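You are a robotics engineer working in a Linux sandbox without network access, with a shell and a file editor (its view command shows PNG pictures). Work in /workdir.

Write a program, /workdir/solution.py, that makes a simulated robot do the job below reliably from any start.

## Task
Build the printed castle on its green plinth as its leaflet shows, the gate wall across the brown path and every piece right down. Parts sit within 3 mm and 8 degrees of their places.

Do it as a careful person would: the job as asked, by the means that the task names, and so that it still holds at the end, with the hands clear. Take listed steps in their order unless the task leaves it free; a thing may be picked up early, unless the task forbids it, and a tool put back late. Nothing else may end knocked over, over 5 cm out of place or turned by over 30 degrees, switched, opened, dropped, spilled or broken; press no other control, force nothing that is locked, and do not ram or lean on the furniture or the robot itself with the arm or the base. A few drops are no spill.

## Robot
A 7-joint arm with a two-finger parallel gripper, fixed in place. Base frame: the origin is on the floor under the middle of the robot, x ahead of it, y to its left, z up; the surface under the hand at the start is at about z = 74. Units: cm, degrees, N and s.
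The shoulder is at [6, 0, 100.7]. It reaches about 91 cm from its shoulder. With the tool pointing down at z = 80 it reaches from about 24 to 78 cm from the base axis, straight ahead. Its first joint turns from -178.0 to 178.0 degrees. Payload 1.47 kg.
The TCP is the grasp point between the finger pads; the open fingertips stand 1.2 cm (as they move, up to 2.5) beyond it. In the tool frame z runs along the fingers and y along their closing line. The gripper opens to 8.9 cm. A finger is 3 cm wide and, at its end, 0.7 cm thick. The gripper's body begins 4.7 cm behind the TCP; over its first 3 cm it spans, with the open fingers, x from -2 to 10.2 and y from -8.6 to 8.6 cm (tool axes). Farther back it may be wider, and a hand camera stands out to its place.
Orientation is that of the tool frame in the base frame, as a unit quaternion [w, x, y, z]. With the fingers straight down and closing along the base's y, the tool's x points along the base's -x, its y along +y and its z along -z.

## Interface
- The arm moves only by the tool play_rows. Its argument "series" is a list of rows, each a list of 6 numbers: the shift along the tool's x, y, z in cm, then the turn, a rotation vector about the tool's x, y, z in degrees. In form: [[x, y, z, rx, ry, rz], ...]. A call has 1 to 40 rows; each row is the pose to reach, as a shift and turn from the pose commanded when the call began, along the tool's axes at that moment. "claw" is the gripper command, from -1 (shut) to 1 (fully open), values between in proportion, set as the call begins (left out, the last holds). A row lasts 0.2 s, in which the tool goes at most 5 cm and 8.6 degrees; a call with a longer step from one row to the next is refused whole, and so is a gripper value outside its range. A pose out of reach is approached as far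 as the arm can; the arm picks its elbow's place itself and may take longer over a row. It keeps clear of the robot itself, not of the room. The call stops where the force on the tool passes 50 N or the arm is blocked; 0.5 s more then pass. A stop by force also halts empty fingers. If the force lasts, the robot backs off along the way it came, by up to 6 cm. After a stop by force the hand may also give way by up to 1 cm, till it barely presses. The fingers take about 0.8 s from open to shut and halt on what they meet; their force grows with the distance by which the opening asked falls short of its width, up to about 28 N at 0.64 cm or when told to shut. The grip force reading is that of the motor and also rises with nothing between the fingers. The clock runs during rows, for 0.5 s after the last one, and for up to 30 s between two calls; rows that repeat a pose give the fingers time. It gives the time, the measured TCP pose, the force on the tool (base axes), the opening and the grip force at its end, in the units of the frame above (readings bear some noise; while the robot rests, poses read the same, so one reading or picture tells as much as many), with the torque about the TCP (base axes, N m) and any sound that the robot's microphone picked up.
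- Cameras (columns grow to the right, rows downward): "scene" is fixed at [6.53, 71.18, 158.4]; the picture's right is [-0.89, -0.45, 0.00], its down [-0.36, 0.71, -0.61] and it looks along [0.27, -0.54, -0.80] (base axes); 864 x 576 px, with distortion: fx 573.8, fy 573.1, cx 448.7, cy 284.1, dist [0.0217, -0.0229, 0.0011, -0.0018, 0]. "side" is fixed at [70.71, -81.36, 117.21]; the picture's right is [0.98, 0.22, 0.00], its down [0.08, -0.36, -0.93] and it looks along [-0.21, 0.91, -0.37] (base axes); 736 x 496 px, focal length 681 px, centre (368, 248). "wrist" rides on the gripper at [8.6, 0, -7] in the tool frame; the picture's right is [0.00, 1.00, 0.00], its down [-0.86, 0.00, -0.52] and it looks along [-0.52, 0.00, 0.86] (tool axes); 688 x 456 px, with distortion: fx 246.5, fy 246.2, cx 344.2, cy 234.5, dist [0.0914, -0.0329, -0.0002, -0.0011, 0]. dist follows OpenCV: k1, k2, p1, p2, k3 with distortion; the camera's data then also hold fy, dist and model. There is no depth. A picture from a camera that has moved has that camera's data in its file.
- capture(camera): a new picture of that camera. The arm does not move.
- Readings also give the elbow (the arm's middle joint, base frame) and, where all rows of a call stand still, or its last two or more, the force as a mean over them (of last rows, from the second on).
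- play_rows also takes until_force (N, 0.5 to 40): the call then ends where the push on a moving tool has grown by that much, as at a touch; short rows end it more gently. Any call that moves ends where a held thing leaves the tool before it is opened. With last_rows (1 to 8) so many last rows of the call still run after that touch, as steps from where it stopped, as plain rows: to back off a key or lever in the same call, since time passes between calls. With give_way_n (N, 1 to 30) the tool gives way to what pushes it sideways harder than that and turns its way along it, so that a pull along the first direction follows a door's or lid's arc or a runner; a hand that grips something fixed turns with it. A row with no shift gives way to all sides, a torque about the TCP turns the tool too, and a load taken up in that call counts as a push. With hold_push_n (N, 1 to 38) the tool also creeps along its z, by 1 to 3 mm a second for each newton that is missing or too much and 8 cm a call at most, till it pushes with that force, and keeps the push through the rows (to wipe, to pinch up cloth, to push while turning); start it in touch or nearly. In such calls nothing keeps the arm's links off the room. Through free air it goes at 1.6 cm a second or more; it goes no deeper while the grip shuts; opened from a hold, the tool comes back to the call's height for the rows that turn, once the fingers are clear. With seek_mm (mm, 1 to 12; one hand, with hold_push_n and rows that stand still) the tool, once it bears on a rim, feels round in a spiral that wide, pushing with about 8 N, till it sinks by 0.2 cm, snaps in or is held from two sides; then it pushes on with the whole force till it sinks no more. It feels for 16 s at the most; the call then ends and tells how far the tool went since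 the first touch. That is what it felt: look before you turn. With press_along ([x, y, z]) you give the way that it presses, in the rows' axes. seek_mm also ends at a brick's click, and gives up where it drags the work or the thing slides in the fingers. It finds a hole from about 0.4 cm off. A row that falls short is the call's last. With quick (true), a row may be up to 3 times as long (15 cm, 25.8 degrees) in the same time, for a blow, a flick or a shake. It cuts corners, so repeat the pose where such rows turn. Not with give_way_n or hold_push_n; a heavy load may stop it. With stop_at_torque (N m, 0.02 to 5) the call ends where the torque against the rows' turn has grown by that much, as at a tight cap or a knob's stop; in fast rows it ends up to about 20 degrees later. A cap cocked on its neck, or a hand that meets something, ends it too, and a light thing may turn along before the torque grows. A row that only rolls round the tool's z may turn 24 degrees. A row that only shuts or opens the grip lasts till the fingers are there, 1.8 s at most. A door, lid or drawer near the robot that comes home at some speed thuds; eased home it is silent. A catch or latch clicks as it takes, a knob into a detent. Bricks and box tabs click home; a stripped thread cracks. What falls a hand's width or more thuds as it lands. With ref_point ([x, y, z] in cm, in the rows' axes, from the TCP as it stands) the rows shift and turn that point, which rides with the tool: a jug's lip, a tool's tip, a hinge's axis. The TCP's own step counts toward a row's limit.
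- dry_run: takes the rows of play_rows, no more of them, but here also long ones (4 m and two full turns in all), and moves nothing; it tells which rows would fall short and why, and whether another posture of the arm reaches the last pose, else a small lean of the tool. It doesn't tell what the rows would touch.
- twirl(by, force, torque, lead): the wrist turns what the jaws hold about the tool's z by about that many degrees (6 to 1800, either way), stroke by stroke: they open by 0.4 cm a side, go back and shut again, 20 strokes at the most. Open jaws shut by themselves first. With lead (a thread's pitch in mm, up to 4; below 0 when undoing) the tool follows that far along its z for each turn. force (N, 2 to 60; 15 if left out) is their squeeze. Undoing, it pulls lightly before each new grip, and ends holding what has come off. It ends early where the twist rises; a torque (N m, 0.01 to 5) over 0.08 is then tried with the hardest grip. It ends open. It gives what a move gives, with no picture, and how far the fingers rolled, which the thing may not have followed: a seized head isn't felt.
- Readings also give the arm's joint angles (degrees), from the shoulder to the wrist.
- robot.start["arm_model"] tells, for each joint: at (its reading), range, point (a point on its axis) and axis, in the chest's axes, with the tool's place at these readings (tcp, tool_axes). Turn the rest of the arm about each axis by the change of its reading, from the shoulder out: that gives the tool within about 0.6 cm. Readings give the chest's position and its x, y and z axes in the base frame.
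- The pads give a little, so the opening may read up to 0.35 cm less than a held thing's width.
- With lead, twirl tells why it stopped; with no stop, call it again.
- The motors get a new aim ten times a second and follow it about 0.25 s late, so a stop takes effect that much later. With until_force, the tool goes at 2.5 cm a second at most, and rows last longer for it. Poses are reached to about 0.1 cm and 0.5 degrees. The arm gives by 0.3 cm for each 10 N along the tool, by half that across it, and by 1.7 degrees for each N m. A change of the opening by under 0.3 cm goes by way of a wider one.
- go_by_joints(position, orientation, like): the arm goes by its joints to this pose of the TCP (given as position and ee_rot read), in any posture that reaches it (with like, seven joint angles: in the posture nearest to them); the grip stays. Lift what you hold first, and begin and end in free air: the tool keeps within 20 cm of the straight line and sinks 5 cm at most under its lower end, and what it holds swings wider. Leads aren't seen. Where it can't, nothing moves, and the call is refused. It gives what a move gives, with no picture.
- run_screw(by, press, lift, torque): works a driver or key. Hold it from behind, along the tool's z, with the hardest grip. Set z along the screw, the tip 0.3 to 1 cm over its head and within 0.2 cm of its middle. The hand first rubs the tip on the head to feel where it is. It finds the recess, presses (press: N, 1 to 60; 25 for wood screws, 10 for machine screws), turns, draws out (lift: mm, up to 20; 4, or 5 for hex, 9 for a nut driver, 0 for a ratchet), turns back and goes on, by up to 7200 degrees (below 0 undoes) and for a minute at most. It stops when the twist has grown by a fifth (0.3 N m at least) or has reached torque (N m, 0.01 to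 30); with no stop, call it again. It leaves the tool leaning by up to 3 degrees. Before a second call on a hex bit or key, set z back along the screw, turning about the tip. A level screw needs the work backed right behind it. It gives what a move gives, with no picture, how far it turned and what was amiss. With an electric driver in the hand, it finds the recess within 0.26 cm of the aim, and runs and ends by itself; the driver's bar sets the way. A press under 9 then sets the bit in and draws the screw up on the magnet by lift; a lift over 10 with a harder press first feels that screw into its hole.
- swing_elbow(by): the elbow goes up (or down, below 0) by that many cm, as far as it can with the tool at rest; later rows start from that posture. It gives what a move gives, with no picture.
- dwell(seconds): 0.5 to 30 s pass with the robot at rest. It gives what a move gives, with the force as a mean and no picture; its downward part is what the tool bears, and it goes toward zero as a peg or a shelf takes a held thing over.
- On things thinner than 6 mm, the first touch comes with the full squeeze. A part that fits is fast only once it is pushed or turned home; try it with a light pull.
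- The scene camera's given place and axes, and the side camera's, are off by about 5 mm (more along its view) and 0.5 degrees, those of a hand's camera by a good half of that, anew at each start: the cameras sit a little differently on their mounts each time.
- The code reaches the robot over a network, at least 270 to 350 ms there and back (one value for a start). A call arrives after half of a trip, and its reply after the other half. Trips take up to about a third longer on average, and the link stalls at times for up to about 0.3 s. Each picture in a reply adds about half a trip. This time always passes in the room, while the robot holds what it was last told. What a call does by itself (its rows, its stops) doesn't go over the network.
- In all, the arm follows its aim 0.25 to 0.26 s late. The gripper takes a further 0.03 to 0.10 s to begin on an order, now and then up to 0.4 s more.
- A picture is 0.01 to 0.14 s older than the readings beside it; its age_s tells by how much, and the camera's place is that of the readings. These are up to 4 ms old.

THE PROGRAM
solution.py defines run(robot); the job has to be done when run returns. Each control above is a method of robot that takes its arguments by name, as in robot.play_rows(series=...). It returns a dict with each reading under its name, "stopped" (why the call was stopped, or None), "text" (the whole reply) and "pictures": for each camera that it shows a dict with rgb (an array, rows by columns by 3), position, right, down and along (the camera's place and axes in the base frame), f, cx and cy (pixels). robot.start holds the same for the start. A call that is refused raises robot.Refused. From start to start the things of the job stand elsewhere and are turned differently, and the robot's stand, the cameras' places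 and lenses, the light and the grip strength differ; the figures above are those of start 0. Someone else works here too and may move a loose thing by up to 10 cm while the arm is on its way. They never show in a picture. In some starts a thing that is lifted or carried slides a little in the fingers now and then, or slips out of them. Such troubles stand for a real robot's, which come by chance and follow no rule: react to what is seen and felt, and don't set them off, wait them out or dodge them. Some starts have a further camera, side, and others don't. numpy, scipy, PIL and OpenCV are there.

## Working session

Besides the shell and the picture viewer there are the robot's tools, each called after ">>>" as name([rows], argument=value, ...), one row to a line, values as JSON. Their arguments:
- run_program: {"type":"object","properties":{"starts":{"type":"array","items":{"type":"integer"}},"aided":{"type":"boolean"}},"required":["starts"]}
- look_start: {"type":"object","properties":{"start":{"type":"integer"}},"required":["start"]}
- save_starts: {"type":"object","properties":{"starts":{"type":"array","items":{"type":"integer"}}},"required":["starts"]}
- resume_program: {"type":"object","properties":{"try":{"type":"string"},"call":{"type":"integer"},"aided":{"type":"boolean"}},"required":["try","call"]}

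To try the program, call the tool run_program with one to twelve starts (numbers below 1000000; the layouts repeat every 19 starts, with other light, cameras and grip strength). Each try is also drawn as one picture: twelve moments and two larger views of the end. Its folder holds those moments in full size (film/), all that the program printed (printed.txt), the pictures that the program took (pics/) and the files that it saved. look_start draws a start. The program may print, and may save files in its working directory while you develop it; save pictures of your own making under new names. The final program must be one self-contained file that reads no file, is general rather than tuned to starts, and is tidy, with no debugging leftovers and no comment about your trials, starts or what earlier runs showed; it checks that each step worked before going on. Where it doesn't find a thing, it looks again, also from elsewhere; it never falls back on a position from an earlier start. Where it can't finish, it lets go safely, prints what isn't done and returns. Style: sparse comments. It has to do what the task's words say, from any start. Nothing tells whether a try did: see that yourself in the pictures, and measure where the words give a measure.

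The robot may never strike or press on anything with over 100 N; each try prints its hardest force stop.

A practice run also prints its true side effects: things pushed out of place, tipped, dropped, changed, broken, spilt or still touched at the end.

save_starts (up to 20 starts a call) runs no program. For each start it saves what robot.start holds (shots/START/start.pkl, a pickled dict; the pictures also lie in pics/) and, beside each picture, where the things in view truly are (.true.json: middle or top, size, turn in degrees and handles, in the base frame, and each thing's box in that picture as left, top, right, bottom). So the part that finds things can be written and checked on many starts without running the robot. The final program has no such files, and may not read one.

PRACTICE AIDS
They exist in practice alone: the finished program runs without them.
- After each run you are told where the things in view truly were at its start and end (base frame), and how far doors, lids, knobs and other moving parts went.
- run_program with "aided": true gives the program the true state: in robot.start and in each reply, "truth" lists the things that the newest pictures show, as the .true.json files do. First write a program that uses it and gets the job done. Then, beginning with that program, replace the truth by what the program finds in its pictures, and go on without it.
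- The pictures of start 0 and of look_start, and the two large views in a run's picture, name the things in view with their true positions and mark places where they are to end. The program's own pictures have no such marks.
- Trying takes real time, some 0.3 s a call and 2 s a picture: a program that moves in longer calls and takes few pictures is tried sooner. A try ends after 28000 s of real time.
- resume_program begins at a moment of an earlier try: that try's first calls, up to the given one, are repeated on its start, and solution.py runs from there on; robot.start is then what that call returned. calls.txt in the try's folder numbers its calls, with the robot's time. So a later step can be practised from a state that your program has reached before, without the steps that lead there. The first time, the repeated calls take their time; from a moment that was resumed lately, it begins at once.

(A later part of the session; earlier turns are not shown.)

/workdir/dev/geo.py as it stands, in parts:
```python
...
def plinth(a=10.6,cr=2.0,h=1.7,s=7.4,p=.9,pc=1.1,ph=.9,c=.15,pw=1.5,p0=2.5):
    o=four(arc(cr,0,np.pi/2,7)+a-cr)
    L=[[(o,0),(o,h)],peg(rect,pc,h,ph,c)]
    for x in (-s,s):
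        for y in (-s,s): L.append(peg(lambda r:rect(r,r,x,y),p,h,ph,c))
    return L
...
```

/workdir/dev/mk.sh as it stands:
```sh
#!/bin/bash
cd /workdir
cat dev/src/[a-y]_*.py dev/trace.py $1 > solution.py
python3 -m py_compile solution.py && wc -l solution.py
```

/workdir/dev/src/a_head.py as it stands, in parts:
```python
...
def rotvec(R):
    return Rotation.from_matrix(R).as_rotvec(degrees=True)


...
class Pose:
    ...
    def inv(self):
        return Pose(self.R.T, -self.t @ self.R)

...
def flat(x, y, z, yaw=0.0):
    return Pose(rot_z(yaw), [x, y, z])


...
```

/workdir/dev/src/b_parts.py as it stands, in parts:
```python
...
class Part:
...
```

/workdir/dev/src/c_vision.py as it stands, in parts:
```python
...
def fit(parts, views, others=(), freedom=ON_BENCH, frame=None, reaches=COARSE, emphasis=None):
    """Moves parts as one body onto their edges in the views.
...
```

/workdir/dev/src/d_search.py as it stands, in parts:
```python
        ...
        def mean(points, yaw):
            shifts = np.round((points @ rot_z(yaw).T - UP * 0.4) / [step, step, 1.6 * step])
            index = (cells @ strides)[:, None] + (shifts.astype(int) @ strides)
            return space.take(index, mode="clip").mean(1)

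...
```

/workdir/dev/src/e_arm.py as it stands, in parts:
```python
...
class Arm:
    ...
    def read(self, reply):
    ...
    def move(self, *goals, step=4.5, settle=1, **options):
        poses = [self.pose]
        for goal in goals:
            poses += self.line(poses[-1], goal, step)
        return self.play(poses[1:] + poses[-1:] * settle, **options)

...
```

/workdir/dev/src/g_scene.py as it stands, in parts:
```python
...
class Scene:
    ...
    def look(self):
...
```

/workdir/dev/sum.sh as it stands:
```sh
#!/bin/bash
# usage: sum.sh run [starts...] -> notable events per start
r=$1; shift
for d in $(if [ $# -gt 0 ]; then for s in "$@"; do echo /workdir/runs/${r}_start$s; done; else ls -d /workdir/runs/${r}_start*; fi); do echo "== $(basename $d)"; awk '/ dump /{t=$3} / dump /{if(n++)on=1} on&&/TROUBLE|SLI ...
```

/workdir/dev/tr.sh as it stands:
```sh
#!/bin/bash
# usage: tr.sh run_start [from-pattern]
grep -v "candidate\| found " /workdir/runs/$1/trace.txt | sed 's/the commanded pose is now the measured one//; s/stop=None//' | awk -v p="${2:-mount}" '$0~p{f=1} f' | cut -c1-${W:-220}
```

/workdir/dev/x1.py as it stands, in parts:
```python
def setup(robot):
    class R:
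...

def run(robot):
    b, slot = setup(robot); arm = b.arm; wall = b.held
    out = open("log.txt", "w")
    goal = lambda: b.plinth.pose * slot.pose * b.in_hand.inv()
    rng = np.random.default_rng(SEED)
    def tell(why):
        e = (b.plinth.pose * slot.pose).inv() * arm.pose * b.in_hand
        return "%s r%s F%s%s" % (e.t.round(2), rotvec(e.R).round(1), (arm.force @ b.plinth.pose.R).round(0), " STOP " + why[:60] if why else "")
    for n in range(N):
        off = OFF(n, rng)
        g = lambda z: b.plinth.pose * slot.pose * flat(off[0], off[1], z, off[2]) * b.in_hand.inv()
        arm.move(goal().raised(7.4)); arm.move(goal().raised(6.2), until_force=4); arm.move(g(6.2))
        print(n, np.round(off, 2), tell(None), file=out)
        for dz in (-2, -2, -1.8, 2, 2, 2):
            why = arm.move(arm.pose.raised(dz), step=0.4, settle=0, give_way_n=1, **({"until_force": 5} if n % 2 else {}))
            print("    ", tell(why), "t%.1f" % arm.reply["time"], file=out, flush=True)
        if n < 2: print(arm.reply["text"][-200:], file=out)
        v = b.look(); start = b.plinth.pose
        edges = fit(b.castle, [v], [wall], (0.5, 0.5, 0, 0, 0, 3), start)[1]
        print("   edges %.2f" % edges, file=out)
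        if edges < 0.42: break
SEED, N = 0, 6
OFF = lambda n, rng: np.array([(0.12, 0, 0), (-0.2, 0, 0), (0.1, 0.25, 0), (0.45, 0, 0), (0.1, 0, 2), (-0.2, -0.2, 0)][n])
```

View /workdir/start0/pics/000_side.png

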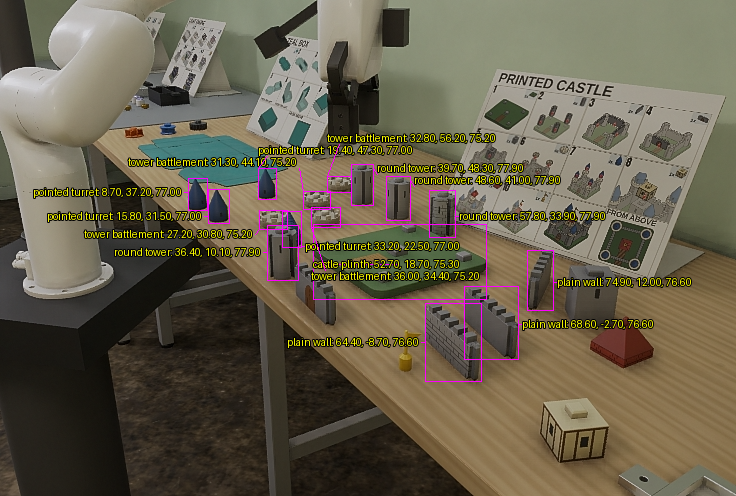

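```bash
cd /workdir; ls -la v; ls /tmp/*.png /tmp/*.jpg 2>/dev/null | head; cat dev/lib.py | head -60; cat /tmp/v1.py
```

```text
total 6272
drwxr-xr-x 2 agent agent    4096 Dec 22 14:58 .
drwxr-xr-x 9 agent agent    4096 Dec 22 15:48 ..
-rw-r--r-- 1 agent agent  761536 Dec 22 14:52 a.jpg
-rw-r--r-- 1 agent agent 1286225 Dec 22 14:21 a.png
-rw-r--r-- 1 agent agent  157605 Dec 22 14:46 b.jpg
-rw-r--r-- 1 agent agent  728145 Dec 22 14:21 m0.jpg
-rw-r--r-- 1 agent agent 1655552 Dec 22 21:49 m1.png
-rw-r--r-- 1 agent agent  117589 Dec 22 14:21 m18.jpg
-rw-r--r-- 1 agent agent  948063 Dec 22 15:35 m2.png
-rw-r--r-- 1 agent agent  743501 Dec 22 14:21 m9.jpg
/tmp/d0.png
/tmp/d1.png
/tmp/d10.png
/tmp/d11.png
/tmp/d2.png
/tmp/d3.png
/tmp/d4.png
/tmp/d5.png
/tmp/d6.png
/tmp/d7.png
import glob, pickle, json, time, sys, os
for _f in sorted(glob.glob('/workdir/dev/src/[a-y]_*.py')): exec(compile(open(_f).read(), _f, 'exec'))
def trace(*a): pass
np.set_printoptions(suppress=True, linewidth=200, precision=2)
TK = {'castle plinth': PLINTH, 'round tower': TOWER, 'tower battlement': BATTLEMENT, 'pointed turret': TURRET, 'plain wall': WALL}
def truth(start):
    out = {}
    for f in glob.glob(f'/workdir/shots/{start % 19}/pics/*.true.json'):
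        for t in json.load(open(f))['things']:
            if t['name'] in TK: out[tuple(t['centre'])] = Part(TK[t['name']], flat(*t['centre'][:2], 74, t['yaw']))
    return list(out.values())
def overlay(v, parts, sc=2):
    im = cv2.resize(np.clip(v.rgb[..., ::-1], 0, 255).astype(np.uint8), None, fx=sc, fy=sc, interpolation=cv2.INTER_CUBIC)
    for p in parts:
        if p.kind.name == 'hand':
            m = cv2.resize(v.cover([p]).astype(np.uint8), None, fx=sc, fy=sc, interpolation=0)
            cv2.drawContours(im, cv2.findContours(m, cv2.RETR_LIST, 1)[0], -1, (0, 255, 255), 1)
            continue
        W, _ = edge_points(p, v, [v.hand] + [q for q in parts if q is not p and q.kind.name != 'hand'])
        for q in v.project(W): cv2.circle(im, tuple(np.round(((q + .5) * sc - .5) * 16).astype(int).tolist()), 10, (255, 0, 255), -1, cv2.LINE_AA, 4)
    return im
KN = {k.name: k for k in (PLINTH, TOWER, WALL, KEEP, BATTLEMENT, TURRET, STOREY, ROOF, FLAG, LEAFLET)}
def load6(s):
    R, t, P = pickle.load(open('/workdir/dev/cal.pkl', 'rb'))[s]
    L = pickle.load(open(f'/workdir/runs/006_start{s}/log.pkl', 'rb'))
    return [View(l['pic'], 8.87, Pose(R, t)) for l in L], [Part(KN[n], Pose(R, t)) for n, R, t in P]
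PAL = dict(timber=(200, 0, 200), wood=(40, 60, 80), grey=(140, 140, 140), white=(255, 255, 255), cream=(255, 200, 255), blue=(255, 60, 0), red=(0, 0, 255), yellow=(0, 255, 255), green=(0, 170, 0), brown=(0, 120, 255))
def classes(v): return sum(m[..., None] / 255 * np.array(PAL[k]) for k, m in v.colours.items()).astype(np.uint8)
def montage(ims, cols, name='m1'):
    ims = list(ims); H = max(i.shape[0] for i in ims); W = max(i.shape[1] for i in ims)
    ims = [cv2.copyMakeBorder(i, 0, H - i.shape[0], 0, W - i.shape[1], 0) for i in ims]
    while len(ims) % cols: ims.append(ims[0] * 0)
    cv2.imwrite(f'/workdir/v/{name}.png', np.vstack([np.hstack(ims[i:i + cols]) for i in range(0, len(ims), cols)]))
def pic(f):
    d = json.load(open(f[:-4] + '.json')); d['rgb'] = cv2.imread(f)[..., ::-1]; return d
def load7(s, mount=None):
    return [View(pic(f), 8.87, mount or Pose()) for f in sorted(glob.glob(f'/workdir/runs/007_start{s}/pics/*_wrist.png'))[1:]]
AREA = np.array([[-15., -70], [105, 95]])
COUNTS = {TOWER: 4, WALL: 4, KEEP: 1, BATTLEMENT: 4, TURRET: 4, STOREY: 1, ROOF: 1, FLAG: 1}
def found7(s):
    R, t, P = pickle.load(open(f'/workdir/dev/found{s}.pkl', 'rb'))
    return load7(s, Pose(R, t)), [Part(KN[n], Pose(R_, t_)) for n, R_, t_ in P]
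def crop(v, im, point, r=50, sc=1):
    u, w = (v.project(np.reshape(point, (1, 3)))[0] * sc).astype(int); r = int(r * sc)
    return cv2.copyMakeBorder(im, r, r, r, r, 0)[w:w + 2 * r, u:u + 2 * r]

_t = open('/workdir/dev/trace.py').read(); exec(_t[_t.index('_STATE = None'):]); _pickle = pickle
class FakeRobot:
    def __init__(self, s): self.start = pickle.load(open(f'/workdir/shots/{s % 19}/start.pkl', 'rb'))
def state(run, t=None):
    global _STATE
    f = sorted(glob.glob(f'/workdir/runs/{run}/state_*.pkl'))[-1] if t is None else f'/workdir/runs/{run}/state_{t:04d}.pkl'
    _STATE = pickle.load(open(f, 'rb'))
    r = FakeRobot(int(run.split('start')[1])); r.start.update(_STATE['start'])
    b = Builder(r); restore(b); return b
def wrist(run): return sorted(glob.glob(f'/workdir/runs/{run}/pics/*_wrist.png'), key=lambda f: int(os.path.basename(f).split('_')[0]))
def loud():
    global trace
    _t = open('/workdir/dev/trace.py').read(); ns = dict(globals()); exec(_t[:_t.index('_LOG')], ns)
    def trace(*a): print('   ', *[ns['_fmt'](x) for x in a])
exec(open('/workdir/dev/lib.py').read())
run=sys.argv[1]; t=int(sys.argv[2]); a,c=int(sys.argv[3]),int(sys.argv[4]); cols=int(sys.argv[5]) if len(sys.argv)>5 else 2
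n=looks(run,t); fs=wrist(run)[1+n+a:1+n+c]; print(fs)
montage([cv2.imread(f) for f in fs],cols)
```

```bash
cd /workdir; for s in 204 190; do echo == $s; W=250 dev/tr.sh 014_start$s "STEP gate" | head -32 | tail -22; done
```

```text
== 204
1337 miss [-0.32, 0.02, 0.08]
1339 play 3 [48.49, 7.25, 78.41] [-0.04, -0.02, 0.04] {'claw': -1.0} t=455.2 F=[-0.6, 0.1, -0.5] op=1.41 g=28 q=[0, 12, 9, 137, -3, 32, 69]  ['mean force: [0.2, 0.1, -0.13]']
1342 look <48.48 7.25 78.41 yaw -56.8 tilt 179.8>
1342 gripped 0.78 [-0.03, 0.01, -0.01] [0.28, 0.03, -0.14]
1349 play 26 [47.96, 34.03, 90.35] [-0.05, -0.14, 0.38] {} t=462.5 F=[0.5, 0.3, 0.1] op=1.41 g=28 q=[20, 17, 22, 106, -8, 58, 89]  ['mean force: [-0.06, -0.1, -0.81]']
1351 look <47.93 33.90 90.70 yaw -44.4 tilt 179.9>
1351 held wall [0.82 0.79 0.62] [0.0, 0.0, 0.01] [0.0, 0.0, 0.08] 
1351 castle <42.85 28.50 74.00 yaw 135.4 tilt 0.0> 0.67 0.88 205
1351 error [-0.13, 0.1, 10.71] [-0.12, -0.13, 0.13]
1354 play 3 [47.91, 34.07, 87.39] [0.02, 0.01, -0.03] {} t=465.4 F=[0.5, 0.3, 0.2] op=1.41 g=28 q=[20, 20, 21, 108, -9, 53, 90]  
1356 look <47.97 34.12 87.34 yaw -44.4 tilt 179.9>
1356 held wall [0.82 0.79 0.63] [0.0, -0.0, -0.0] [0.0, 0.0, 0.02] 
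1357 castle <42.86 28.51 74.00 yaw 135.4 tilt 0.0> 0.66 0.85 420
1357 error [0.0, -0.08, 7.34] [-0.13, -0.15, 0.11]
1362 play 3 [47.92, 34.08, 79.77] [-0.04, 0.33, 3.69] {'until_force': 4} t=469.5 F=[0.1, -0.3, -1.1] op=1.41 g=28 q=[22, 24, 20, 109, -11, 48, 92] stop=stopped in row 2: the force on the tool changed by as much as was asked; the commanded pose now li
1362 push 4 [-0.04, 0.33, 3.47] [0.1, -0.3, -1.1]
1370 play 2 [47.92, 34.08, 79.65] [0.25, 0.03, 0.44] {'until_force': 8} t=473.7 F=[0.0, 0.0, 0.2] op=1.41 g=28 q=[23, 28, 18, 111, -13, 44, 93] stop=stopped in row 2: the force on the tool changed by as much as was asked; the commanded pose now lies 
1370 push 8 [0.25, 0.03, 0.1] [0.0, 0.0, 0.2]
1373 play 3 [48.17, 34.11, 80.09] [0.01, 0.02, 0.01] {'claw': -0.41149943630214203} t=475.5 F=[0.2, 0.4, 0.2] op=2.67 g=0 q=[23, 28, 18, 110, -13, 44, 93]  ['mean force: [0.18, -0.22, -0.03]']
1374 play 5 [48.18, 34.13, 91.1] [-0.25, -0.19, -0.31] {} t=477.5 F=[-0.5, 0.0, -0.3] op=2.67 g=0 q=[22, 17, 20, 106, -8, 58, 89]  
1375 look <47.99 34.00 90.71 yaw -44.7 tilt 179.0>
1375 stays wall 0.26 183 [0.01, -0.14, -0.08] [-0.7, -0.98, -0.84]
== 190
1261 play 3 [44.38, 0.09, 78.59] [0.05, -0.04, 0.01] {'claw': -1.0} t=381.9 F=[0.9, 0.1, -0.1] op=1.42 g=28 q=[9, 4, -9, 147, 2, 29, 48]  ['mean force: [0.22, -0.03, -0.11]']
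1263 look <44.38 0.09 78.59 yaw -48.7 tilt 179.9>
1263 gripped 0.79 [-0.04, -0.0, -0.03] [0.41, 0.02, -0.04]
1269 play 18 [47.3, 13.57, 90.53] [0.02, 0.09, -0.04] {} t=387.4 F=[1.0, -0.2, -0.8] op=1.42 g=28 q=[17, -2, 2, 130, 0, 52, 64]  ['mean force: [-0.06, 0.4, -0.86]']
1272 look <47.29 13.65 90.48 yaw -45.5 tilt 179.5>
1272 held wall [0.81 0.78 0.63] [0.0, -0.0, 0.01] [0.0, 0.0, 0.01] 
1272 castle <52.68 18.86 74.00 yaw -45.2 tilt 0.0> 0.54 0.74 216
1272 error [0.04, 0.03, 10.34] [0.19, -0.15, -0.29]
1275 play 3 [47.32, 13.64, 87.55] [0.14, 0.07, -0.16] {} t=390.7 F=[0.0, 0.2, -0.6] op=1.42 g=28 q=[17, 1, 2, 132, -1, 47, 64]  
1277 look <47.42 13.75 87.42 yaw -44.9 tilt 179.6>
1277 held wall [0.82 0.79 0.64] [0.0, -0.0, 0.0] [0.0, 0.0, 0.0] 
1278 castle <52.69 18.90 74.00 yaw -45.2 tilt 0.0> 0.52 0.66 434
1278 error [0.0, -0.11, 7.27] [0.12, -0.1, 0.21]
1280 play 2 [47.33, 13.68, 87.55] [0.09, -0.09, 0.06] {} t=393.5 F=[0.2, 1.3, -1.0] op=1.42 g=28 q=[17, 1, 2, 132, -1, 47, 64]  
1283 look <47.36 13.62 87.59 yaw -45.0 tilt 179.6>
1283 held wall [0.81 0.78 0.63] [0.0, -0.0, 0.0] [0.0, 0.0, 0.01] 
1283 castle <52.69 18.90 74.00 yaw -45.2 tilt 0.0> 0.53 0.63 434
1283 error [-0.05, 0.03, 7.45] [0.13, -0.12, 0.19]
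1291 play 3 [47.33, 13.67, 79.92] [0.08, 0.03, 0.92] {'until_force': 4} t=399.6 F=[-2.2, 1.1, 1.2] op=1.42 g=28 q=[17, 9, 2, 135, -1, 36, 65] stop=stopped in row 2: the force on the tool changed by as much as was asked; the commanded pose now lies on
1291 push 4 [0.08, 0.03, 0.7] [-2.2, 1.1, 1.2]
1294 play 2 [47.33, 13.67, 79.8] [0.09, 0.03, 1.02] {'until_force': 8} t=401.1 F=[-1.1, 0.8, 0.8] op=1.42 g=28 q=[17, 9, 2, 135, -2, 36, 65] stop=stopped in row 1: the force on the tool changed by as much as was asked; the commanded pose now lies on 
1294 push 8 [0.09, 0.03, 0.68] [-1.1, 0.8, 0.8]
```

```bash
cd /workdir; cat /tmp/w1.py; python3 /tmp/w1.py 2>&1 | tail -50 | cut -c1-220
```

```text
import glob,re,numpy as np,os
np.set_printoptions(precision=2,suppress=True)
for d in sorted(glob.glob('/workdir/runs/01[1-9]_*')):
    if not os.path.exists(d+'/trace.txt'): continue
    rows=[];cur=None
    for l in open(d+'/trace.txt'):
        w=l.split()
        if len(w)<2: continue
        if w[1]=='dump': cur=None
        if w[1]=='STEP' and w[2] in('wall','gate'): cur=dict(n=w[2][0],p=[],e=None); rows.append(cur)
        if cur is None: continue
        if w[1]=='error' and not cur['p']: cur['e']=eval(re.search(r'\[.*?\]',l).group(0))
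        if w[1]=='look' and not cur['p']: cur['yaw']=float(re.search(r'yaw (\S+)',l).group(1))
        if w[1]=='push':
            e=np.array(eval(re.search(r'\[.*?\]',l).group(0))); a=np.radians(cur['yaw'])
            cur['p'].append('%+.2f,%+.2f,%.1f'%(e[0]*np.cos(a)+e[1]*np.sin(a),-e[0]*np.sin(a)+e[1]*np.cos(a),e[2]))
    print(d.split('/')[-1].replace('start',''),' | '.join(r['n']+' '+' '.join(r['p']) for r in rows if r['p']))
011_0 w -0.01,+0.11,0.1 | w +0.03,+0.10,0.1 | w +0.03,-0.04,0.1 | g -0.09,+0.01,0.1
011_10 w -0.01,-0.06,0.1 | w -0.04,+0.05,0.1 | w -0.06,+0.03,0.1 | g -0.03,+0.03,0.1
011_12 w -0.20,-0.08,0.1 | w +0.18,+0.09,0.1 | w +0.09,+0.08,0.1 | g -0.13,+0.03,0.1
011_3 w -0.11,-0.05,0.1 -0.06,-0.02,0.1 | w +0.03,-0.01,0.1 | w +0.10,-0.05,0.1 | g -0.01,-0.12,0.1
011_4 w +0.01,-0.07,0.1 | w -0.06,-0.03,0.1 | w -0.11,+0.20,0.0 | g -0.14,+0.07,0.0
011_5 w -0.08,+0.05,0.1 | w -0.09,-0.00,0.1 | w -0.12,+0.06,0.1 | g +0.04,+0.07,0.1 +0.05,+0.04,0.1
011_7 w +0.01,+0.21,3.2 -0.01,-0.06,0.0 | w -0.05,-0.06,0.1 | w +0.18,-0.03,0.1 | g -0.12,-0.04,0.0
011_8 w -0.02,-0.18,0.1 | w -0.18,-0.03,0.0 | w -0.15,-0.08,0.1 | g -0.10,-0.03,0.0
012_0 w -0.07,+0.06,0.1 | w +0.03,+0.08,0.1 | w +0.06,-0.07,0.1 | g -0.13,-0.04,0.0
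012_1 
012_10 w -0.07,-0.03,0.1 | w +0.01,-0.01,0.1 | w -0.07,+0.10,0.1 | g +0.00,+0.03,0.1
012_11 
012_2 w -0.15,+0.12,0.1 | w -0.03,+0.05,0.1 | w -0.03,-0.06,0.1 | g +0.07,+0.07,0.1
012_5 w +0.01,-0.04,0.0 | w -0.10,+0.03,0.0 | w -0.07,+0.05,0.1 | g +0.12,+0.12,0.1
012_8 w +0.05,-0.18,0.1
012_9 w -0.02,+0.13,0.1 | w -0.00,+0.11,0.1 | w +0.06,+0.02,0.1 | g -0.06,+0.04,0.1
013_101 
013_102 w +0.11,+0.27,0.1 | w +0.06,-0.14,2.1 -0.04,-0.11,0.0 | w -0.13,-0.20,0.1 | g -0.11,+0.08,-0.1
013_103 w -0.03,+0.04,0.0 | w -0.15,+0.03,0.0 | w -0.03,-0.02,0.1 | g -0.03,+0.02,6.6 -0.02,+0.05,0.0
013_104 w +0.04,+0.01,0.0 | w +0.03,-0.07,0.5 +0.03,-0.07,0.5 +0.03,-0.07,0.5 +0.01,-0.01,0.1 | w +0.00,-0.04,0.0 | g +0.08,+0.00,0.0
013_13 w +0.08,+0.09,0.2 +0.07,+0.13,0.2 +0.04,+0.15,0.2 | w -0.01,+0.04,0.1 | w -0.15,-0.04,0.2 -0.05,-0.03,0.1 | g +0.13,-0.14,0.1 +0.03,-0.04,0.1
013_14 w -0.08,-0.05,0.1 | w -0.11,+0.09,0.1 | w -0.19,-0.08,0.1 | g -0.16,-0.13,0.1
013_15 
013_16 w -0.02,+0.08,0.0 | w -0.02,+0.01,0.1 | w -0.04,+0.03,0.1 | g -0.03,-0.01,0.0
013_17 
013_18 w -0.16,+0.10,0.0 | w +0.02,+0.15,1.1 +0.01,+0.10,0.1 | w -0.16,+0.09,0.1 | g -0.23,-0.01,0.1
013_28 
013_30 w +0.01,+0.09,0.1 | w +0.05,-0.03,0.1 | w +0.02,-0.06,0.1 | g -0.05,+0.02,0.1
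014_190 w +0.08,+0.09,0.0 | w +0.01,-0.02,1.1 +0.02,+0.02,0.1 | w +0.03,+0.03,0.1 | g +0.04,+0.08,0.7 +0.04,+0.08,0.7 +0.08,+0.07,0.6 +0.07,-0.00,0.1
014_191 w -0.26,-0.02,0.1 | w -0.17,-0.11,0.1 | w -0.00,-0.04,0.1 | g -0.04,+0.05,0.1
014_192 
014_193 w +0.01,-0.03,0.1 | w -0.01,+0.11,0.1 | w -0.05,+0.04,0.1 | g +0.07,+0.03,0.1
014_194 w -0.01,+0.13,0.1 | w -0.06,-0.14,0.1 | w -0.02,-0.06,0.1 | g -0.08,+0.01,0.1
014_196 w +0.09,-0.08,0.1 | w +0.02,-0.02,0.1 | w -0.09,+0.13,0.1 | g +0.10,+0.01,0.1
014_197 w -0.16,+0.05,0.1 | w -0.04,+0.02,0.0 | w +0.07,+0.08,0.1 | g +0.01,+0.04,0.1
014_199 w +0.01,-0.02,0.1 | w -0.06,-0.00,0.1 | w +0.01,+0.05,0.1 | g -0.12,+0.02,0.0
014_203 w +0.06,+0.02,0.1 | w -0.16,+0.02,0.1 | w -0.02,-0.01,0.1 | g -0.09,-0.12,0.1
014_204 w +0.06,+0.04,0.3 +0.02,+0.05,0.0 | w -0.06,-0.16,0.0 | w -0.11,+0.01,0.0 | g -0.26,+0.21,3.5 +0.16,+0.20,0.1
014_205 w -0.14,+0.15,0.2 -0.08,+0.12,0.1 | w -0.09,+0.12,0.1 | w -0.04,+0.07,0.1 | g -0.16,-0.02,0.1
014_207 w +0.08,-0.06,0.3 +0.07,+0.04,0.1 | w -0.12,-0.03,0.1 | w -0.16,-0.11,0.1 | g -0.04,+0.01,0.1
015_204 
016_190 
018_204 
019_204 
```

```bash
cd /workdir; W=200 dev/tr.sh 014_start190 "STEP gate" | sed -n 31,52p; dev/sum.sh 014 190 | head -12; dev/sum.sh 014 204 | head -8; for r in 015_start204 016_start190 017_start204 018_start204 019_start204 020_start204 021_start190 022_start204 023_start204 024_start204; do echo "== $r"; ls runs/$r | tr '\n' ' '; echo; tail -4 runs/$r/log.txt 2>/dev/null | cut -c1-200; done
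```

```text
1294 play 2 [47.33, 13.67, 79.8] [0.09, 0.03, 1.02] {'until_force': 8} t=401.1 F=[-1.1, 0.8, 0.8] op=1.42 g=28 q=[17, 9, 2, 135, -2, 36, 65] stop=stopped in row 1: the force on the tool changed by as 
1294 push 8 [0.09, 0.03, 0.68] [-1.1, 0.8, 0.8]
1297 play 2 [47.33, 13.67, 79.68] [0.11, -0.01, 1.04] {'until_force': 12} t=402.8 F=[0.3, -0.5, -0.5] op=1.42 g=28 q=[16, 9, 2, 135, -1, 36, 64] stop=stopped in row 2: the force on the tool changed by
1297 push 12 [0.11, -0.01, 0.58] [0.3, -0.5, -0.5]
1297 NOTE stuck gate wall [0 0]
1301 play 8 [47.44, 13.66, 87.54] [0.06, 0.09, -0.01] {} t=405.4 F=[0.4, 0.6, -1.6] op=1.42 g=28 q=[16, 1, 2, 132, 0, 47, 64]  
1302 play 2 [47.33, 13.67, 87.54] [-0.05, -0.0, 0.01] {} t=406.8 F=[0.2, -0.6, -0.5] op=1.42 g=28 q=[16, 1, 2, 132, -1, 47, 64]  
1304 look <47.25 13.68 87.53 yaw -45.2 tilt 179.6>
1304 held wall [0.33 0.42 0.60] [0.15, -0.16, 0.09] [-4.35, -4.06, 0.07] SLID
1305 castle <52.71 18.87 74.00 yaw -45.1 tilt 0.0> 0.37 0.74 436
1305 error [-0.12, 0.05, 7.48] [0.15, 5.96, -0.08]
1307 play 2 [47.52, 13.47, 87.46] [0.08, -0.03, 0.06] {} t=409.4 F=[0.4, -0.6, -1.4] op=1.42 g=28 q=[15, 3, 1, 129, 6, 51, 57]  
1309 look <47.57 13.45 87.50 yaw -45.1 tilt 174.5>
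1309 held wall [0.79 0.76 0.59] [0.0, -0.0, -0.0] [0.0, 0.0, -0.01] 
1310 castle <52.71 18.86 74.00 yaw -45.0 tilt 0.0> 0.36 0.79 391
1310 error [-0.04, -0.03, 7.44] [-0.02, 0.14, -0.08]
1316 play 3 [47.54, 13.45, 79.84] [0.05, -0.05, 0.34] {'until_force': 4} t=415.2 F=[-0.7, -1.0, 0.6] op=1.42 g=28 q=[15, 11, 2, 133, 7, 39, 56] stop=stopped in row 3: the force on the tool changed by 
1316 push 4 [0.05, -0.05, 0.12] [-0.7, -1.0, 0.6]
1320 play 3 [47.59, 13.4, 80.18] [0.0, -0.01, 0.0] {'claw': -0.4092446448703494} t=417.8 F=[0.4, 0.5, -0.8] op=2.61 g=0 q=[15, 11, 2, 133, 7, 39, 56]  ['mean force: [-0.13, 0.12, -0.25]']
1321 play 5 [47.59, 13.39, 91.18] [-0.12, -0.07, 0.12] {} t=419.8 F=[0.5, 0.2, 0.8] op=2.61 g=0 q=[14, -1, 1, 127, 6, 57, 58]  
1323 look <47.37 13.31 91.21 yaw -45.1 tilt 174.4>
1323 stays wall 0.88 199 [-0.1, 0.04, -0.06] [0.59, 0.57, -0.0]
== 014_start190
0366 stuck gate wall [0 0]
0366 held wall [0.3 0.4 0.6] [0.1, -0.1, 0.0] [-4.3, -4.0, 0.0] SLID
0419 !the keep wasn't where it had been
0427 found keep <88.0 5.4 74.0 yaw -174.3 tilt 0.0> 0.0
0454 move keep <88.0 5.4 74.0 yaw -174.3 tilt 0.0> 0 1.2 [5.7 30.0] [-20.0 30.0] <65.5 0.0 74.0 yaw 160.0 tilt 0.0>
0531 !the battlement can't be lined up with its seat
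0575 gone wall <58.0 13.5 75.6 yaw -135.0 tilt 0.0>
0575 gone wall <47.4 24.1 75.6 yaw -135.0 tilt 0.0>
0575 gone wall <58.0 24.1 75.6 yaw -45.0 tilt 0.0>
0575 gone tower <52.7 29.4 75.6 yaw 45.0 tilt 0.0>
0575 found wall <60.1 25.3 76.7 yaw 134.9 tilt 113.7> -0.3
== 014_start204
0106 move flag <37.7 15.3 74.0 yaw -139.8 tilt 0.0> 0 0.0 [40.2 -0.0] [-0.0 0.0] <6.7 55.3 74.0 yaw 180.0 tilt 0.0>
0312 held wall [0.4 0.6 0.6] [0.0, -0.0, -0.7] [0.0, 0.0, -0.0] SLID
0437 doubt gate wall
0477 gone gate wall <48.1 33.8 75.6 yaw 135.2 tilt 0.0>
0477 gone wall <37.5 33.8 75.6 yaw 45.2 tilt 0.0>
0477 gone wall <48.2 23.2 75.6 yaw -134.8 tilt 0.0>
0477 gone wall <37.6 23.2 75.6 yaw -44.8 tilt 0.0>
== 015_start204
calls.txt film film.png pics printed.txt solution.py trace.txt 
== 016_start190
calls.txt film film.png pics printed.txt solution.py trace.txt 
== 017_start204
calls.txt film film.png log.txt pics printed.txt solution.py 
step z3.0 [ 0.09 -0.06 -0.15] [0. 0. 0.] [ 20.1  18.   21.  106.3  -7.7  57.1  88.8] None
step z2.0 [ 0.09  0.03 -0.06] [0. 0. 0.] [ 20.3  18.7  20.8 106.9  -8.   55.8  89.1] None
step z1.0 [ 0.07 -0.06 -0.02] [0. 0. 0.] [ 20.4  19.4  20.6 107.6  -8.4  54.5  89.3] None
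step z0.0 [ 0.09  0.04 -0.05] [ 0.   -0.   -0.04] [ 20.7  20.3  20.4 108.1  -8.9  53.1  89.8] None
== 018_start204
calls.txt film film.png log.txt pics printed.txt solution.py trace.txt 
30 [-0.06  0.31 -0.22] [-0.06  0.05  1.29] F[ 2. -1. -1.] [-0.03  0.02  0.06] F[ 1. -2.  6.] edges 0.57 [-0.    0.01  0.  ]
31 [-0.15  0.05  0.52] [ 0.  -0.   0.1] F[ 1. -2. -0.] edges 0.59 [-0.01 -0.02  0.  ]
32 [ 0.03 -0.12 -0.67] [ 0.05 -0.14  0.13] F[ 0.  1. -0.] edges 0.59 [0.02 0.01 0.  ]
33 [-0.28  0.1   0.49] [-0.09  0.06  2.04] F[ 3. -2. -1.] [-0.06  0.02  0.08] F[ 6. -1.  4.] edges 0.23 [-0.03 -0.02  0.  ]
== 019_start204
calls.txt film film.png log.txt pics printed.txt solution.py trace.txt 
0 [ 0.01 -0.01  0.26] [0.01 0.08 2.93] F[ 2. -1. -2.] False edges 0.61 wall 0.88 [ 0.08 -0.07  0.01] [-0.3 -0.2  0.1]
burst on the way out
== 020_start204
calls.txt film film.png pics printed.txt solution.py 
== 021_start190
calls.txt film film.png pics printed.txt solution.py 
== 022_start204
calls.txt film film.png log.txt pics printed.txt solution.py trace.txt 
0 [ 0.01 -0.01  0.26] [0.01 0.08 3.45] F[ 2. -1. -1.] False False edges 0.61 wall 0.86 [0.14 0.01 0.  ] [-0.3 -0.4  0. ]
1 [ 0.01 -0.03  0.14] [-0.05 -0.07  3.61] F[ 1.  0. -1.] False False edges 0.58 wall 0.88 [ 0.05 -0.13 -0.02] [-0.6 -0.5 -0. ]
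2 [ 0.1   0.06 -0.28] [0.08 0.11 3.48] F[ 1.  0. -1.] False False edges 0.64 wall 0.87 [ 0.03 -0.01  0.01] [-0.5 -0.5 -0. ]
3 [-0.1  -0.04  0.02] [-0.15  0.02  3.59] F[ 1.  1. -0.] STOP True True edges 0.32 wall 0.88 [ 0.01 -0.08  0.01] [-0.5 -0.5  0. ]
== 023_start204
calls.txt film film.png pics printed.txt solution.py 
== 024_start204
calls.txt film film.png log.txt pics printed.txt solution.py trace.txt 
     [-0.1  -0.17  2.35] r[ 0.4 -0.4 -0. ] F[1. 2. 0.] t556.2
     [-0.16 -0.18  4.51] r[ 0.4 -0.4  0.1] F[-0.  0. -1.] t558.0
     [-0.16 -0.17  6.43] r[ 0.4 -0.4  0.1] F[-0.  0. -0.] t559.8
   edges 0.65
```

```bash
cd /workdir; python3 - <<'E'
s=open('dev/x1.py').read()
head=s[:s.index('def run(robot)')]
open('dev/xs.py','w').write(head)
open('dev/x2.py','w').write('''
def run(robot):
    b, slot = setup(robot); arm = b.arm; wall = b.held
    out = open("log.txt", "w")
    P = b.plinth.pose.R
    g = lambda x, y, z: b.plinth.pose * slot.pose * flat(x, y, z) * b.in_hand.inv()
    def tell(why):
        e = (b.plinth.pose * slot.pose).inv() * arm.pose * b.in_hand
        F = np.array(arm.reply.get("mean force", arm.force))
        return "%s F%s T%s%s" % (e.t.round(2), (F @ P).round(1), (np.array(arm.reply["torque"]) @ P).round(2), " STOP" if why else "")
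    def ok():
        v = b.look()
        probe = [Part(p.kind, p.pose) for p in b.castle]
        m, edges, _ = fit(probe, [v], [wall], (0.5, 0.5, 0, 0, 0, 3), b.plinth.pose)
        print("   edges %.2f" % edges, (probe[0].pose.t - b.plinth.pose.t).round(2), file=out, flush=True)
        return edges > 0.42
    print(list(robot.start), file=out)
    arm.move(g(0.1, 0, 7.4))
    for push in (0.25, 0.35):
        for z in (5.5, 3.5, 1.5):
            why = arm.move(g(0.1, 0, z), step=0.5, settle=2); print("at", z, tell(why), file=out)
            for d in ((1, 0), (0, 1), (-1, 0), (0, -1)):
                why = arm.move(g(0.1 + push * d[0], push * d[1], z), step=0.1, settle=3); print("  ", d, tell(why), file=out)
                why = arm.move(g(0.1, 0, z), step=0.1, settle=3)
            if not ok(): return
''')
E
dev/mk.sh "dev/x0.py dev/xs.py dev/x2.py"
```

```text
2158 solution.py
```

>>> resume_program(try="014_start204", call=230)

```text
start 204: the program ran to its end; ended at 585 s after 61 calls; force stops 0; side effects: castle gate is still touched; picture: runs/025_start204/film.png
truly, at the start (base frame, cm): castle plinth middle [42.8, 28.5, 75.3], turned 135.0 degrees; round tower middle [23.8, 33.3, 77.9], turned 24.0 degrees; tower battlement middle [14.7, 46.3, 75.2], turned -144.0 degrees; pointed turret middle [26.7, 46.4, 77.0], turned 33.0 degrees; round tower middle [35.1, 43.4, 77.9], turned 7.0 degrees; tower battlement middle [13.8, 64.2, 75.2], turned -75.0 degrees; pointed turret middle [25.7, 68.2, 77.0], turned 86.0 degrees; round tower middle [45.9, 47.7, 77.9], turned 166.0 degrees; tower battlement middle [32.0, 54.8, 75.2], turned -61.0 degrees; pointed turret middle [20.8, 56.1, 77.0], turned -91.0 degrees; round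 tower middle [44.9, 56.7, 77.9], turned -42.0 degrees; tower battlement middle [37.6, 62.2, 75.2], turned 43.0 degrees; pointed turret middle [63.1, 38.3, 77.0], turned -119.0 degrees; plain wall middle [55.7, 8.8, 76.6], turned -34.0 degrees; plain wall middle [59.2, 17.9, 76.6], turned -171.0 degrees; plain wall middle [75.8, 19.8, 76.6], turned 32.0 degrees
truly, at the end (base frame, cm): castle plinth middle [42.8, 28.5, 75.3], turned 135.0 degrees; round tower middle [53.5, 28.6, 79.6], turned 44.0 degrees; tower battlement middle [14.7, 46.3, 75.2], turned -144.0 degrees; pointed turret middle [26.7, 46.4, 77.0], turned 33.0 degrees; round tower middle [32.2, 28.4, 79.5], turned 45.0 degrees; tower battlement middle [13.8, 64.2, 75.2], turned -75.0 degrees; pointed turret middle [25.7, 68.2, 77.0], turned 86.0 degrees; round tower middle [42.9, 17.9, 79.5], turned -136.0 degrees; tower battlement middle [32.0, 54.8, 75.2], turned -61.0 degrees; pointed turret middle [20.8, 56.1, 77.0], turned -91.0 degrees; round tower middle [42.8, 39.1, 79.5], turned 46.0 degrees; tower battlement middle [37.6, 62.2, 75.2], turned 43.0 degrees; pointed turret middle [63.1, 38.3, 77.0], turned -119.0 degrees; plain wall middle [48.1, 23.1, 78.2], turned 45.0 degrees; plain wall middle [37.6, 23.2, 78.2], turned 135.0 degrees; plain wall middle [37.4, 33.7, 78.2], turned 46.0 degrees
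```

```bash
cd /workdir; cat runs/025_start204/log.txt
```

```text
['stopped', 'text', 'time', 'position', 'ee_rot', 'contact_force', 'torque', 'opening', 'gripper_force', 'joint angles', 'elbow', 'chest position', 'chest axes', 'taken', 'pictures', 'arm_model']
at 5.5 [0.03 0.   5.41] F[ 0.   0.2 -1.2] T[-0.04 -0.04  0.01]
   (1, 0) [0.26 0.04 5.49] F[-0.1  0.2 -0.9] T[-0.01  0.01  0.01]
   (0, 1) [0.09 0.13 5.57] F[ 0.1 -0.8 -0.9] T[-0.01 -0.02 -0.  ]
   (-1, 0) [-0.11 -0.06  5.48] F[ 0.9 -0.2 -0.6] T[ 0.01 -0.04 -0.  ]
   (0, -1) [ 0.2  -0.18  5.43] F[-0.8  1.6 -0.9] T[-0.01 -0.02  0.02]
   edges 0.63 [ 0.01 -0.01  0.  ]
at 3.5 [0.14 0.06 3.64] F[-0.2 -0.1 -0.8] T[-0.   -0.01 -0.  ]
   (1, 0) [ 0.26 -0.07  3.49] F[-1.3  0.6 -0.7] T[ 0.04  0.04 -0.03]
   (0, 1) [0.18 0.22 3.61] F[-0.  -2.5 -0.6] T[-0.09  0.02 -0.02]
   (-1, 0) [-0.09  0.02  3.57] F[ 2.6  0.2 -0.2] T[ 0.02 -0.08 -0.01]
   (0, -1) [ 0.02 -0.18  3.4 ] F[-0.   3.1 -0.4] T[ 0.12  0.02 -0.02]
   edges 0.57 [-0.03 -0.04  0.  ]
at 1.5 [0.1  0.01 1.57] F[-0.3 -0.3 -1.2] T[-0.01 -0.04  0.02]
   (1, 0) [0.24 0.01 1.54] F[-2.5 -0.  -0.3] T[ 0.01  0.03 -0.03]
   (0, 1) [0.03 0.14 1.62] F[ 0.5 -1.9 -0.7] T[-0.08 -0.05  0.05]
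   (-1, 0) [-0.01  0.03  1.51] F[ 1.1 -0.1 -0.7] T[-0.   -0.06  0.04]
   (0, -1) [ 0.05 -0.12  1.51] F[-0.3  3.  -0.3] T[ 0.08 -0.02 -0.02]
   edges 0.48 [-0.03 -0.01  0.  ]
at 5.5 [ 0.23 -0.01  5.45] F[-0.3  0.2 -1.1] T[ 0.    0.01 -0.02]
   (1, 0) [ 0.43 -0.04  5.61] F[-1.   0.1 -0.9] T[0.01 0.01 0.  ]
   (0, 1) [0.08 0.32 5.5 ] F[ 0.2 -1.7 -0.5] T[-0.06 -0.01  0.03]
   (-1, 0) [-0.25 -0.13  5.46] F[ 1.1  0.9 -0.7] T[ 0.03 -0.01  0.02]
   (0, -1) [ 0.09 -0.27  5.52] F[-0.1  1.4 -0.5] T[ 0.05 -0.02 -0.  ]
   edges 0.63 [-0.02 -0.02  0.  ]
at 3.5 [0.19 0.08 3.56] F[-0.2  0.1 -1.1] T[ 0.03  0.03 -0.03]
   (1, 0) [ 0.33 -0.13  3.5 ] F[-2.2  1.4 -0.6] T[0.05 0.06 0.01]
   (0, 1) [0.03 0.22 3.44] F[ 0.6 -2.9 -1. ] T[-0.11 -0.02 -0.05]
   (-1, 0) [-0.13  0.01  3.53] F[ 2.6 -0.  -0.4] T[-0.   -0.03 -0.01]
   (0, -1) [-0.01 -0.19  3.57] F[-0.4  2.6 -1.1] T[ 0.13 -0.04 -0.01]
   edges 0.53 [-0.03 -0.    0.  ]
at 1.5 [0.17 0.08 1.5 ] F[ 0.  -0.4 -0.9] T[-0.01  0.01  0.01]
   (1, 0) [ 0.27 -0.08  1.5 ] F[-2.6  0.3 -0.3] T[0.04 0.03 0.01]
   (0, 1) [0.19 0.15 1.59] F[ 0.1 -3.3 -0.4] T[-0.09 -0.01 -0.07]
   (-1, 0) [0.   0.09 1.43] F[ 3.6 -0.4 -1.3] T[-0.   -0.2   0.02]
   (0, -1) [-0.04 -0.11  1.49] F[ 2.1  4.6 -0.5] T[ 0.17 -0.14 -0.02]
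   edges 0.47 [-0.01  0.01  0.  ]
```

```bash
cd /workdir; cat > dev/x2.py <<'E'

def run(robot):
    b, slot = setup(robot); arm = b.arm; wall = b.held
    out = open("log.txt", "w")
    P = b.plinth.pose.R
    rng = np.random.default_rng(1)
    g = lambda x, y, z: b.plinth.pose * slot.pose * flat(x, y, z) * b.in_hand.inv()
    arm.move(g(0, 0, 16))
    for name, opt in (("plain", {}), ("give", dict(give_way_n=3)), ("until", dict(until_force=4)), ("give+until", dict(give_way_n=3, until_force=4))):
        for size in ("small", "down"):
            errs = []; t0 = arm.reply["time"]
            for n in range(10):
                goal = g(*rng.normal(0, 0.1, 2), 16 if size == "small" else (9, 16)[n % 2])
                why = arm.move(goal, step=1.0, settle=0, **opt)
                errs.append(np.r_[(arm.pose.t - goal.t) @ P, rotvec(arm.pose.R @ goal.R.T)])
                if why: print(why, file=out)
            errs = np.array(errs)
            print(name, size, "rms", np.sqrt((errs ** 2).mean(0)).round(3), "t %.1f" % ((arm.reply["time"] - t0) / 10), file=out)
            print(errs[:, :3].T.round(2), file=out, flush=True)
E
dev/mk.sh "dev/x0.py dev/xs.py dev/x2.py"
```

```text
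2152 solution.py
```

>>> resume_program(try="014_start204", call=230)

```text
start 204: the program ran to its end; ended at 631 s after 81 calls; force stops 0; side effects: castle gate is still touched; picture: runs/026_start204/film.png
truly, at the start (base frame, cm): castle plinth middle [42.8, 28.5, 75.3], turned 135.0 degrees; round tower middle [23.8, 33.3, 77.9], turned 24.0 degrees; tower battlement middle [14.7, 46.3, 75.2], turned -144.0 degrees; pointed turret middle [26.7, 46.4, 77.0], turned 33.0 degrees; round tower middle [35.1, 43.4, 77.9], turned 7.0 degrees; tower battlement middle [13.8, 64.2, 75.2], turned -75.0 degrees; pointed turret middle [25.7, 68.2, 77.0], turned 86.0 degrees; round tower middle [45.9, 47.7, 77.9], turned 166.0 degrees; tower battlement middle [32.0, 54.8, 75.2], turned -61.0 degrees; pointed turret middle [20.8, 56.1, 77.0], turned -91.0 degrees; round tower middle [44.9, 56.7, 77.9], turned -42.0 degrees; tower battlement middle [37.6, 62.2, 75.2], turned 43.0 degrees; pointed turret middle [63.1, 38.3, 77.0], turned -119.0 degrees; plain wall middle [55.7, 8.8, 76.6], turned -34.0 degrees; plain wall middle [59.2, 17.9, 76.6], turned -171.0 degrees; plain wall middle [75.8, 19.8, 76.6], turned 32.0 degrees
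truly, at the end (base frame, cm): castle plinth middle [42.8, 28.5, 75.3], turned 135.0 degrees; round tower middle [53.4, 28.6, 79.5], turned 47.0 degrees; tower battlement middle [14.7, 46.3, 75.2], turned -144.0 degrees; pointed turret middle [26.7, 46.4, 77.0], turned 33.0 degrees; round tower middle [32.2, 28.4, 79.5], turned 45.0 degrees; tower battlement middle [13.8, 64.2, 75.2], turned -75.0 degrees; pointed turret middle [25.7, 68.2, 77.0], turned 86.0 degrees; round tower middle [42.9, 17.9, 79.5], turned -136.0 degrees; tower battlement middle [32.0, 54.8, 75.2], turned -61.0 degrees; pointed turret middle [20.8, 56.1, 77.0], turned -91.0 degrees; round tower middle [42.8, 39.1, 79.5], turned 45.0 degrees; tower battlement middle [37.6, 62.2, 75.2], turned 43.0 degrees; pointed turret middle [63.1, 38.3, 77.0], turned -119.0 degrees; plain wall middle [48.3, 23.2, 78.2], turned 45.0 degrees; plain wall middle [37.6, 23.2, 78.2], turned 135.0 degrees; plain wall middle [37.5, 33.8, 78.2], turned 45.0 degrees
```

```bash
cd /workdir; cat runs/026_start204/log.txt
```

```text
plain small rms [0.07  0.074 0.043 0.    0.    0.   ] t 1.1
[[-0.13 -0.05  0.02 -0.14 -0.06  0.03 -0.06  0.04  0.05 -0.01]
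 [ 0.03  0.04  0.12  0.01  0.12 -0.12 -0.06  0.02  0.01 -0.07]
 [ 0.    0.09 -0.01  0.07  0.03  0.03  0.02 -0.04  0.02 -0.03]]
plain down rms [0.132 0.114 0.052 0.    0.    0.047] t 2.4
[[ 0.1  -0.04 -0.03  0.06 -0.23  0.17 -0.09  0.19 -0.07 -0.16]
 [-0.07  0.08  0.14 -0.14  0.08 -0.07 -0.05  0.23 -0.12  0.03]
 [ 0.07 -0.01 -0.08 -0.01  0.    0.   -0.1   0.05  0.01  0.05]]
give small rms [0.063 0.046 0.052 0.    0.    0.   ] t 1.1
[[-0.05  0.07 -0.05 -0.05  0.14 -0.08  0.   -0.01 -0.01 -0.01]
 [-0.02  0.02 -0.05  0.01  0.06  0.05 -0.05  0.01 -0.08  0.06]
 [ 0.   -0.08  0.   -0.01  0.1  -0.02 -0.07 -0.01  0.07 -0.01]]
give down rms [0.028 0.041 0.05  0.014 0.034 0.132] t 2.4
[[ 0.01  0.03  0.02 -0.    0.   -0.02  0.01 -0.05 -0.01  0.06]
 [-0.04 -0.    0.02  0.03 -0.01 -0.   -0.03 -0.02  0.1  -0.04]
 [-0.04 -0.01  0.05  0.05 -0.08  0.03  0.04  0.03 -0.09  0.03]]
until small rms [0.061 0.063 0.067 0.194 0.171 0.145] t 1.1
[[-0.04  0.03 -0.02  0.07 -0.09  0.   -0.05  0.08 -0.06  0.09]
 [-0.11  0.03  0.01 -0.02  0.11 -0.1   0.05 -0.02  0.04  0.  ]
 [-0.01  0.    0.01 -0.04  0.05 -0.11  0.13 -0.09  0.05  0.03]]
until down rms [0.111 0.055 0.097 0.158 0.158 0.205] t 3.7
[[-0.05  0.03 -0.09  0.09 -0.12  0.2  -0.12  0.14 -0.13 -0.04]
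 [-0.01  0.02 -0.02 -0.03 -0.03  0.05  0.02 -0.15  0.03  0.04]
 [-0.05  0.13 -0.21  0.05  0.04  0.01 -0.06  0.12 -0.05 -0.08]]
give+until small rms [0.027 0.059 0.06  0.221 0.143 0.208] t 1.1
[[ 0.02 -0.02 -0.02  0.02 -0.01  0.04  0.02 -0.05 -0.02  0.01]
 [ 0.05 -0.05  0.05 -0.07  0.06 -0.1   0.07 -0.03  0.02 -0.04]
 [-0.03 -0.08  0.11 -0.05  0.02 -0.02  0.06 -0.04  0.07 -0.06]]
give+until down rms [0.05  0.042 0.065 0.246 0.177 0.163] t 3.7
[[ 0.08 -0.04  0.06  0.05 -0.07  0.    0.04 -0.02 -0.02 -0.06]
 [-0.01  0.02  0.06  0.03 -0.02 -0.01  0.05 -0.09  0.05  0.01]
 [-0.03  0.05 -0.08  0.07 -0.03  0.09 -0.07  0.07 -0.08  0.05]]
```

```bash
cd /workdir; cat > dev/x2.py <<'E'

def run(robot):
    b, slot = setup(robot); arm = b.arm; wall = b.held
    out = open("log.txt", "w")
    P = b.plinth.pose.R
    rng = np.random.default_rng(SEED)
    g = lambda x, y, z: b.plinth.pose * slot.pose * flat(x, y, z) * b.in_hand.inv()
    def tell(why):
        e = (b.plinth.pose * slot.pose).inv() * arm.pose * b.in_hand
        return "%s F%s%s" % (e.t.round(2), (arm.force @ P).round(0), "S" if why else "")
    def ok():
        v = b.look()
        probe = [Part(p.kind, p.pose) for p in b.castle]
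        m, edges, _ = fit(probe, [v], [wall], (0.5, 0.5, 0, 0, 0, 3), b.plinth.pose)
        print(" edges %.2f" % edges, file=out, flush=True)
        return edges > 0.42
    for n in range(N):
        off = rng.normal(0, 0.06, 2)
        arm.move(g(*off, 7.4), give_way_n=3)
        print(n, off.round(2), end=" ", file=out)
        for force in (4, 8, 12):
            why = arm.move(g(*off, -0.1 - 0.03 * force), until_force=force, **OPT)
            print(tell(why), end=" ", file=out)
            if arm.pose.t[2] < g(0, 0, 0.2).t[2]: break
        arm.move(g(0.05, 0, 7.4), step=0.6, give_way_n=1)
        if not ok(): return
SEED, N, OPT = 1, 80, dict(give_way_n=1)
E
dev/mk.sh "dev/x0.py dev/xs.py dev/x2.py"
```

```text
2160 solution.py
```

>>> resume_program(try="014_start204", call=230)

```text
start 204: the program ran to its end; ended at 1018 s after 228 calls; force stops 0; side effects: castle tower is still touched; castle gate is still touched; picture: runs/027_start204/film.png
truly, at the start (base frame, cm): castle plinth middle [42.8, 28.5, 75.3], turned 135.0 degrees; round tower middle [23.8, 33.3, 77.9], turned 24.0 degrees; tower battlement middle [14.7, 46.3, 75.2], turned -144.0 degrees; pointed turret middle [26.7, 46.4, 77.0], turned 33.0 degrees; round tower middle [35.1, 43.4, 77.9], turned 7.0 degrees; tower battlement middle [13.8, 64.2, 75.2], turned -75.0 degrees; pointed turret middle [25.7, 68.2, 77.0], turned 86.0 degrees; round tower middle [45.9, 47.7, 77.9], turned 166.0 degrees; tower battlement middle [32.0, 54.8, 75.2], turned -61.0 degrees; pointed turret middle [20.8, 56.1, 77.0], turned -91.0 degrees; round tower middle [44.9, 56.7, 77.9], turned -42.0 degrees; tower battlement middle [37.6, 62.2, 75.2], turned 43.0 degrees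; pointed turret middle [63.1, 38.3, 77.0], turned -119.0 degrees; plain wall middle [55.7, 8.8, 76.6], turned -34.0 degrees; plain wall middle [59.2, 17.9, 76.6], turned -171.0 degrees; plain wall middle [75.8, 19.8, 76.6], turned 32.0 degrees
truly, at the end (base frame, cm): castle plinth middle [42.8, 28.5, 75.3], turned 135.0 degrees; round tower middle [53.4, 28.5, 79.5], turned 44.0 degrees; tower battlement middle [14.7, 46.3, 75.2], turned -144.0 degrees; pointed turret middle [26.7, 46.4, 77.0], turned 33.0 degrees; round tower middle [32.2, 28.4, 79.5], turned 45.0 degrees; tower battlement middle [13.8, 64.2, 75.2], turned -75.0 degrees; pointed turret middle [25.7, 68.2, 77.0], turned 86.0 degrees; round tower middle [13.8, 10.2, 6.8], turned 32.0 degrees; tower battlement middle [32.0, 54.8, 75.2], turned -61.0 degrees; pointed turret middle [20.8, 56.1, 77.0], turned -91.0 degrees; round tower middle [42.7, 39.1, 79.5], turned 44.0 degrees; tower battlement middle [37.6, 62.2, 75.2], turned 43.0 degrees; pointed turret middle [63.1, 38.3, 77.0], turned -119.0 degrees; plain wall middle [51.7, 19.0, 75.8], turned 79.0 degrees; plain wall middle [36.1, 20.8, 78.2], turned 109.0 degrees; plain wall middle [37.5, 33.7, 78.2], turned 46.0 degrees
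```

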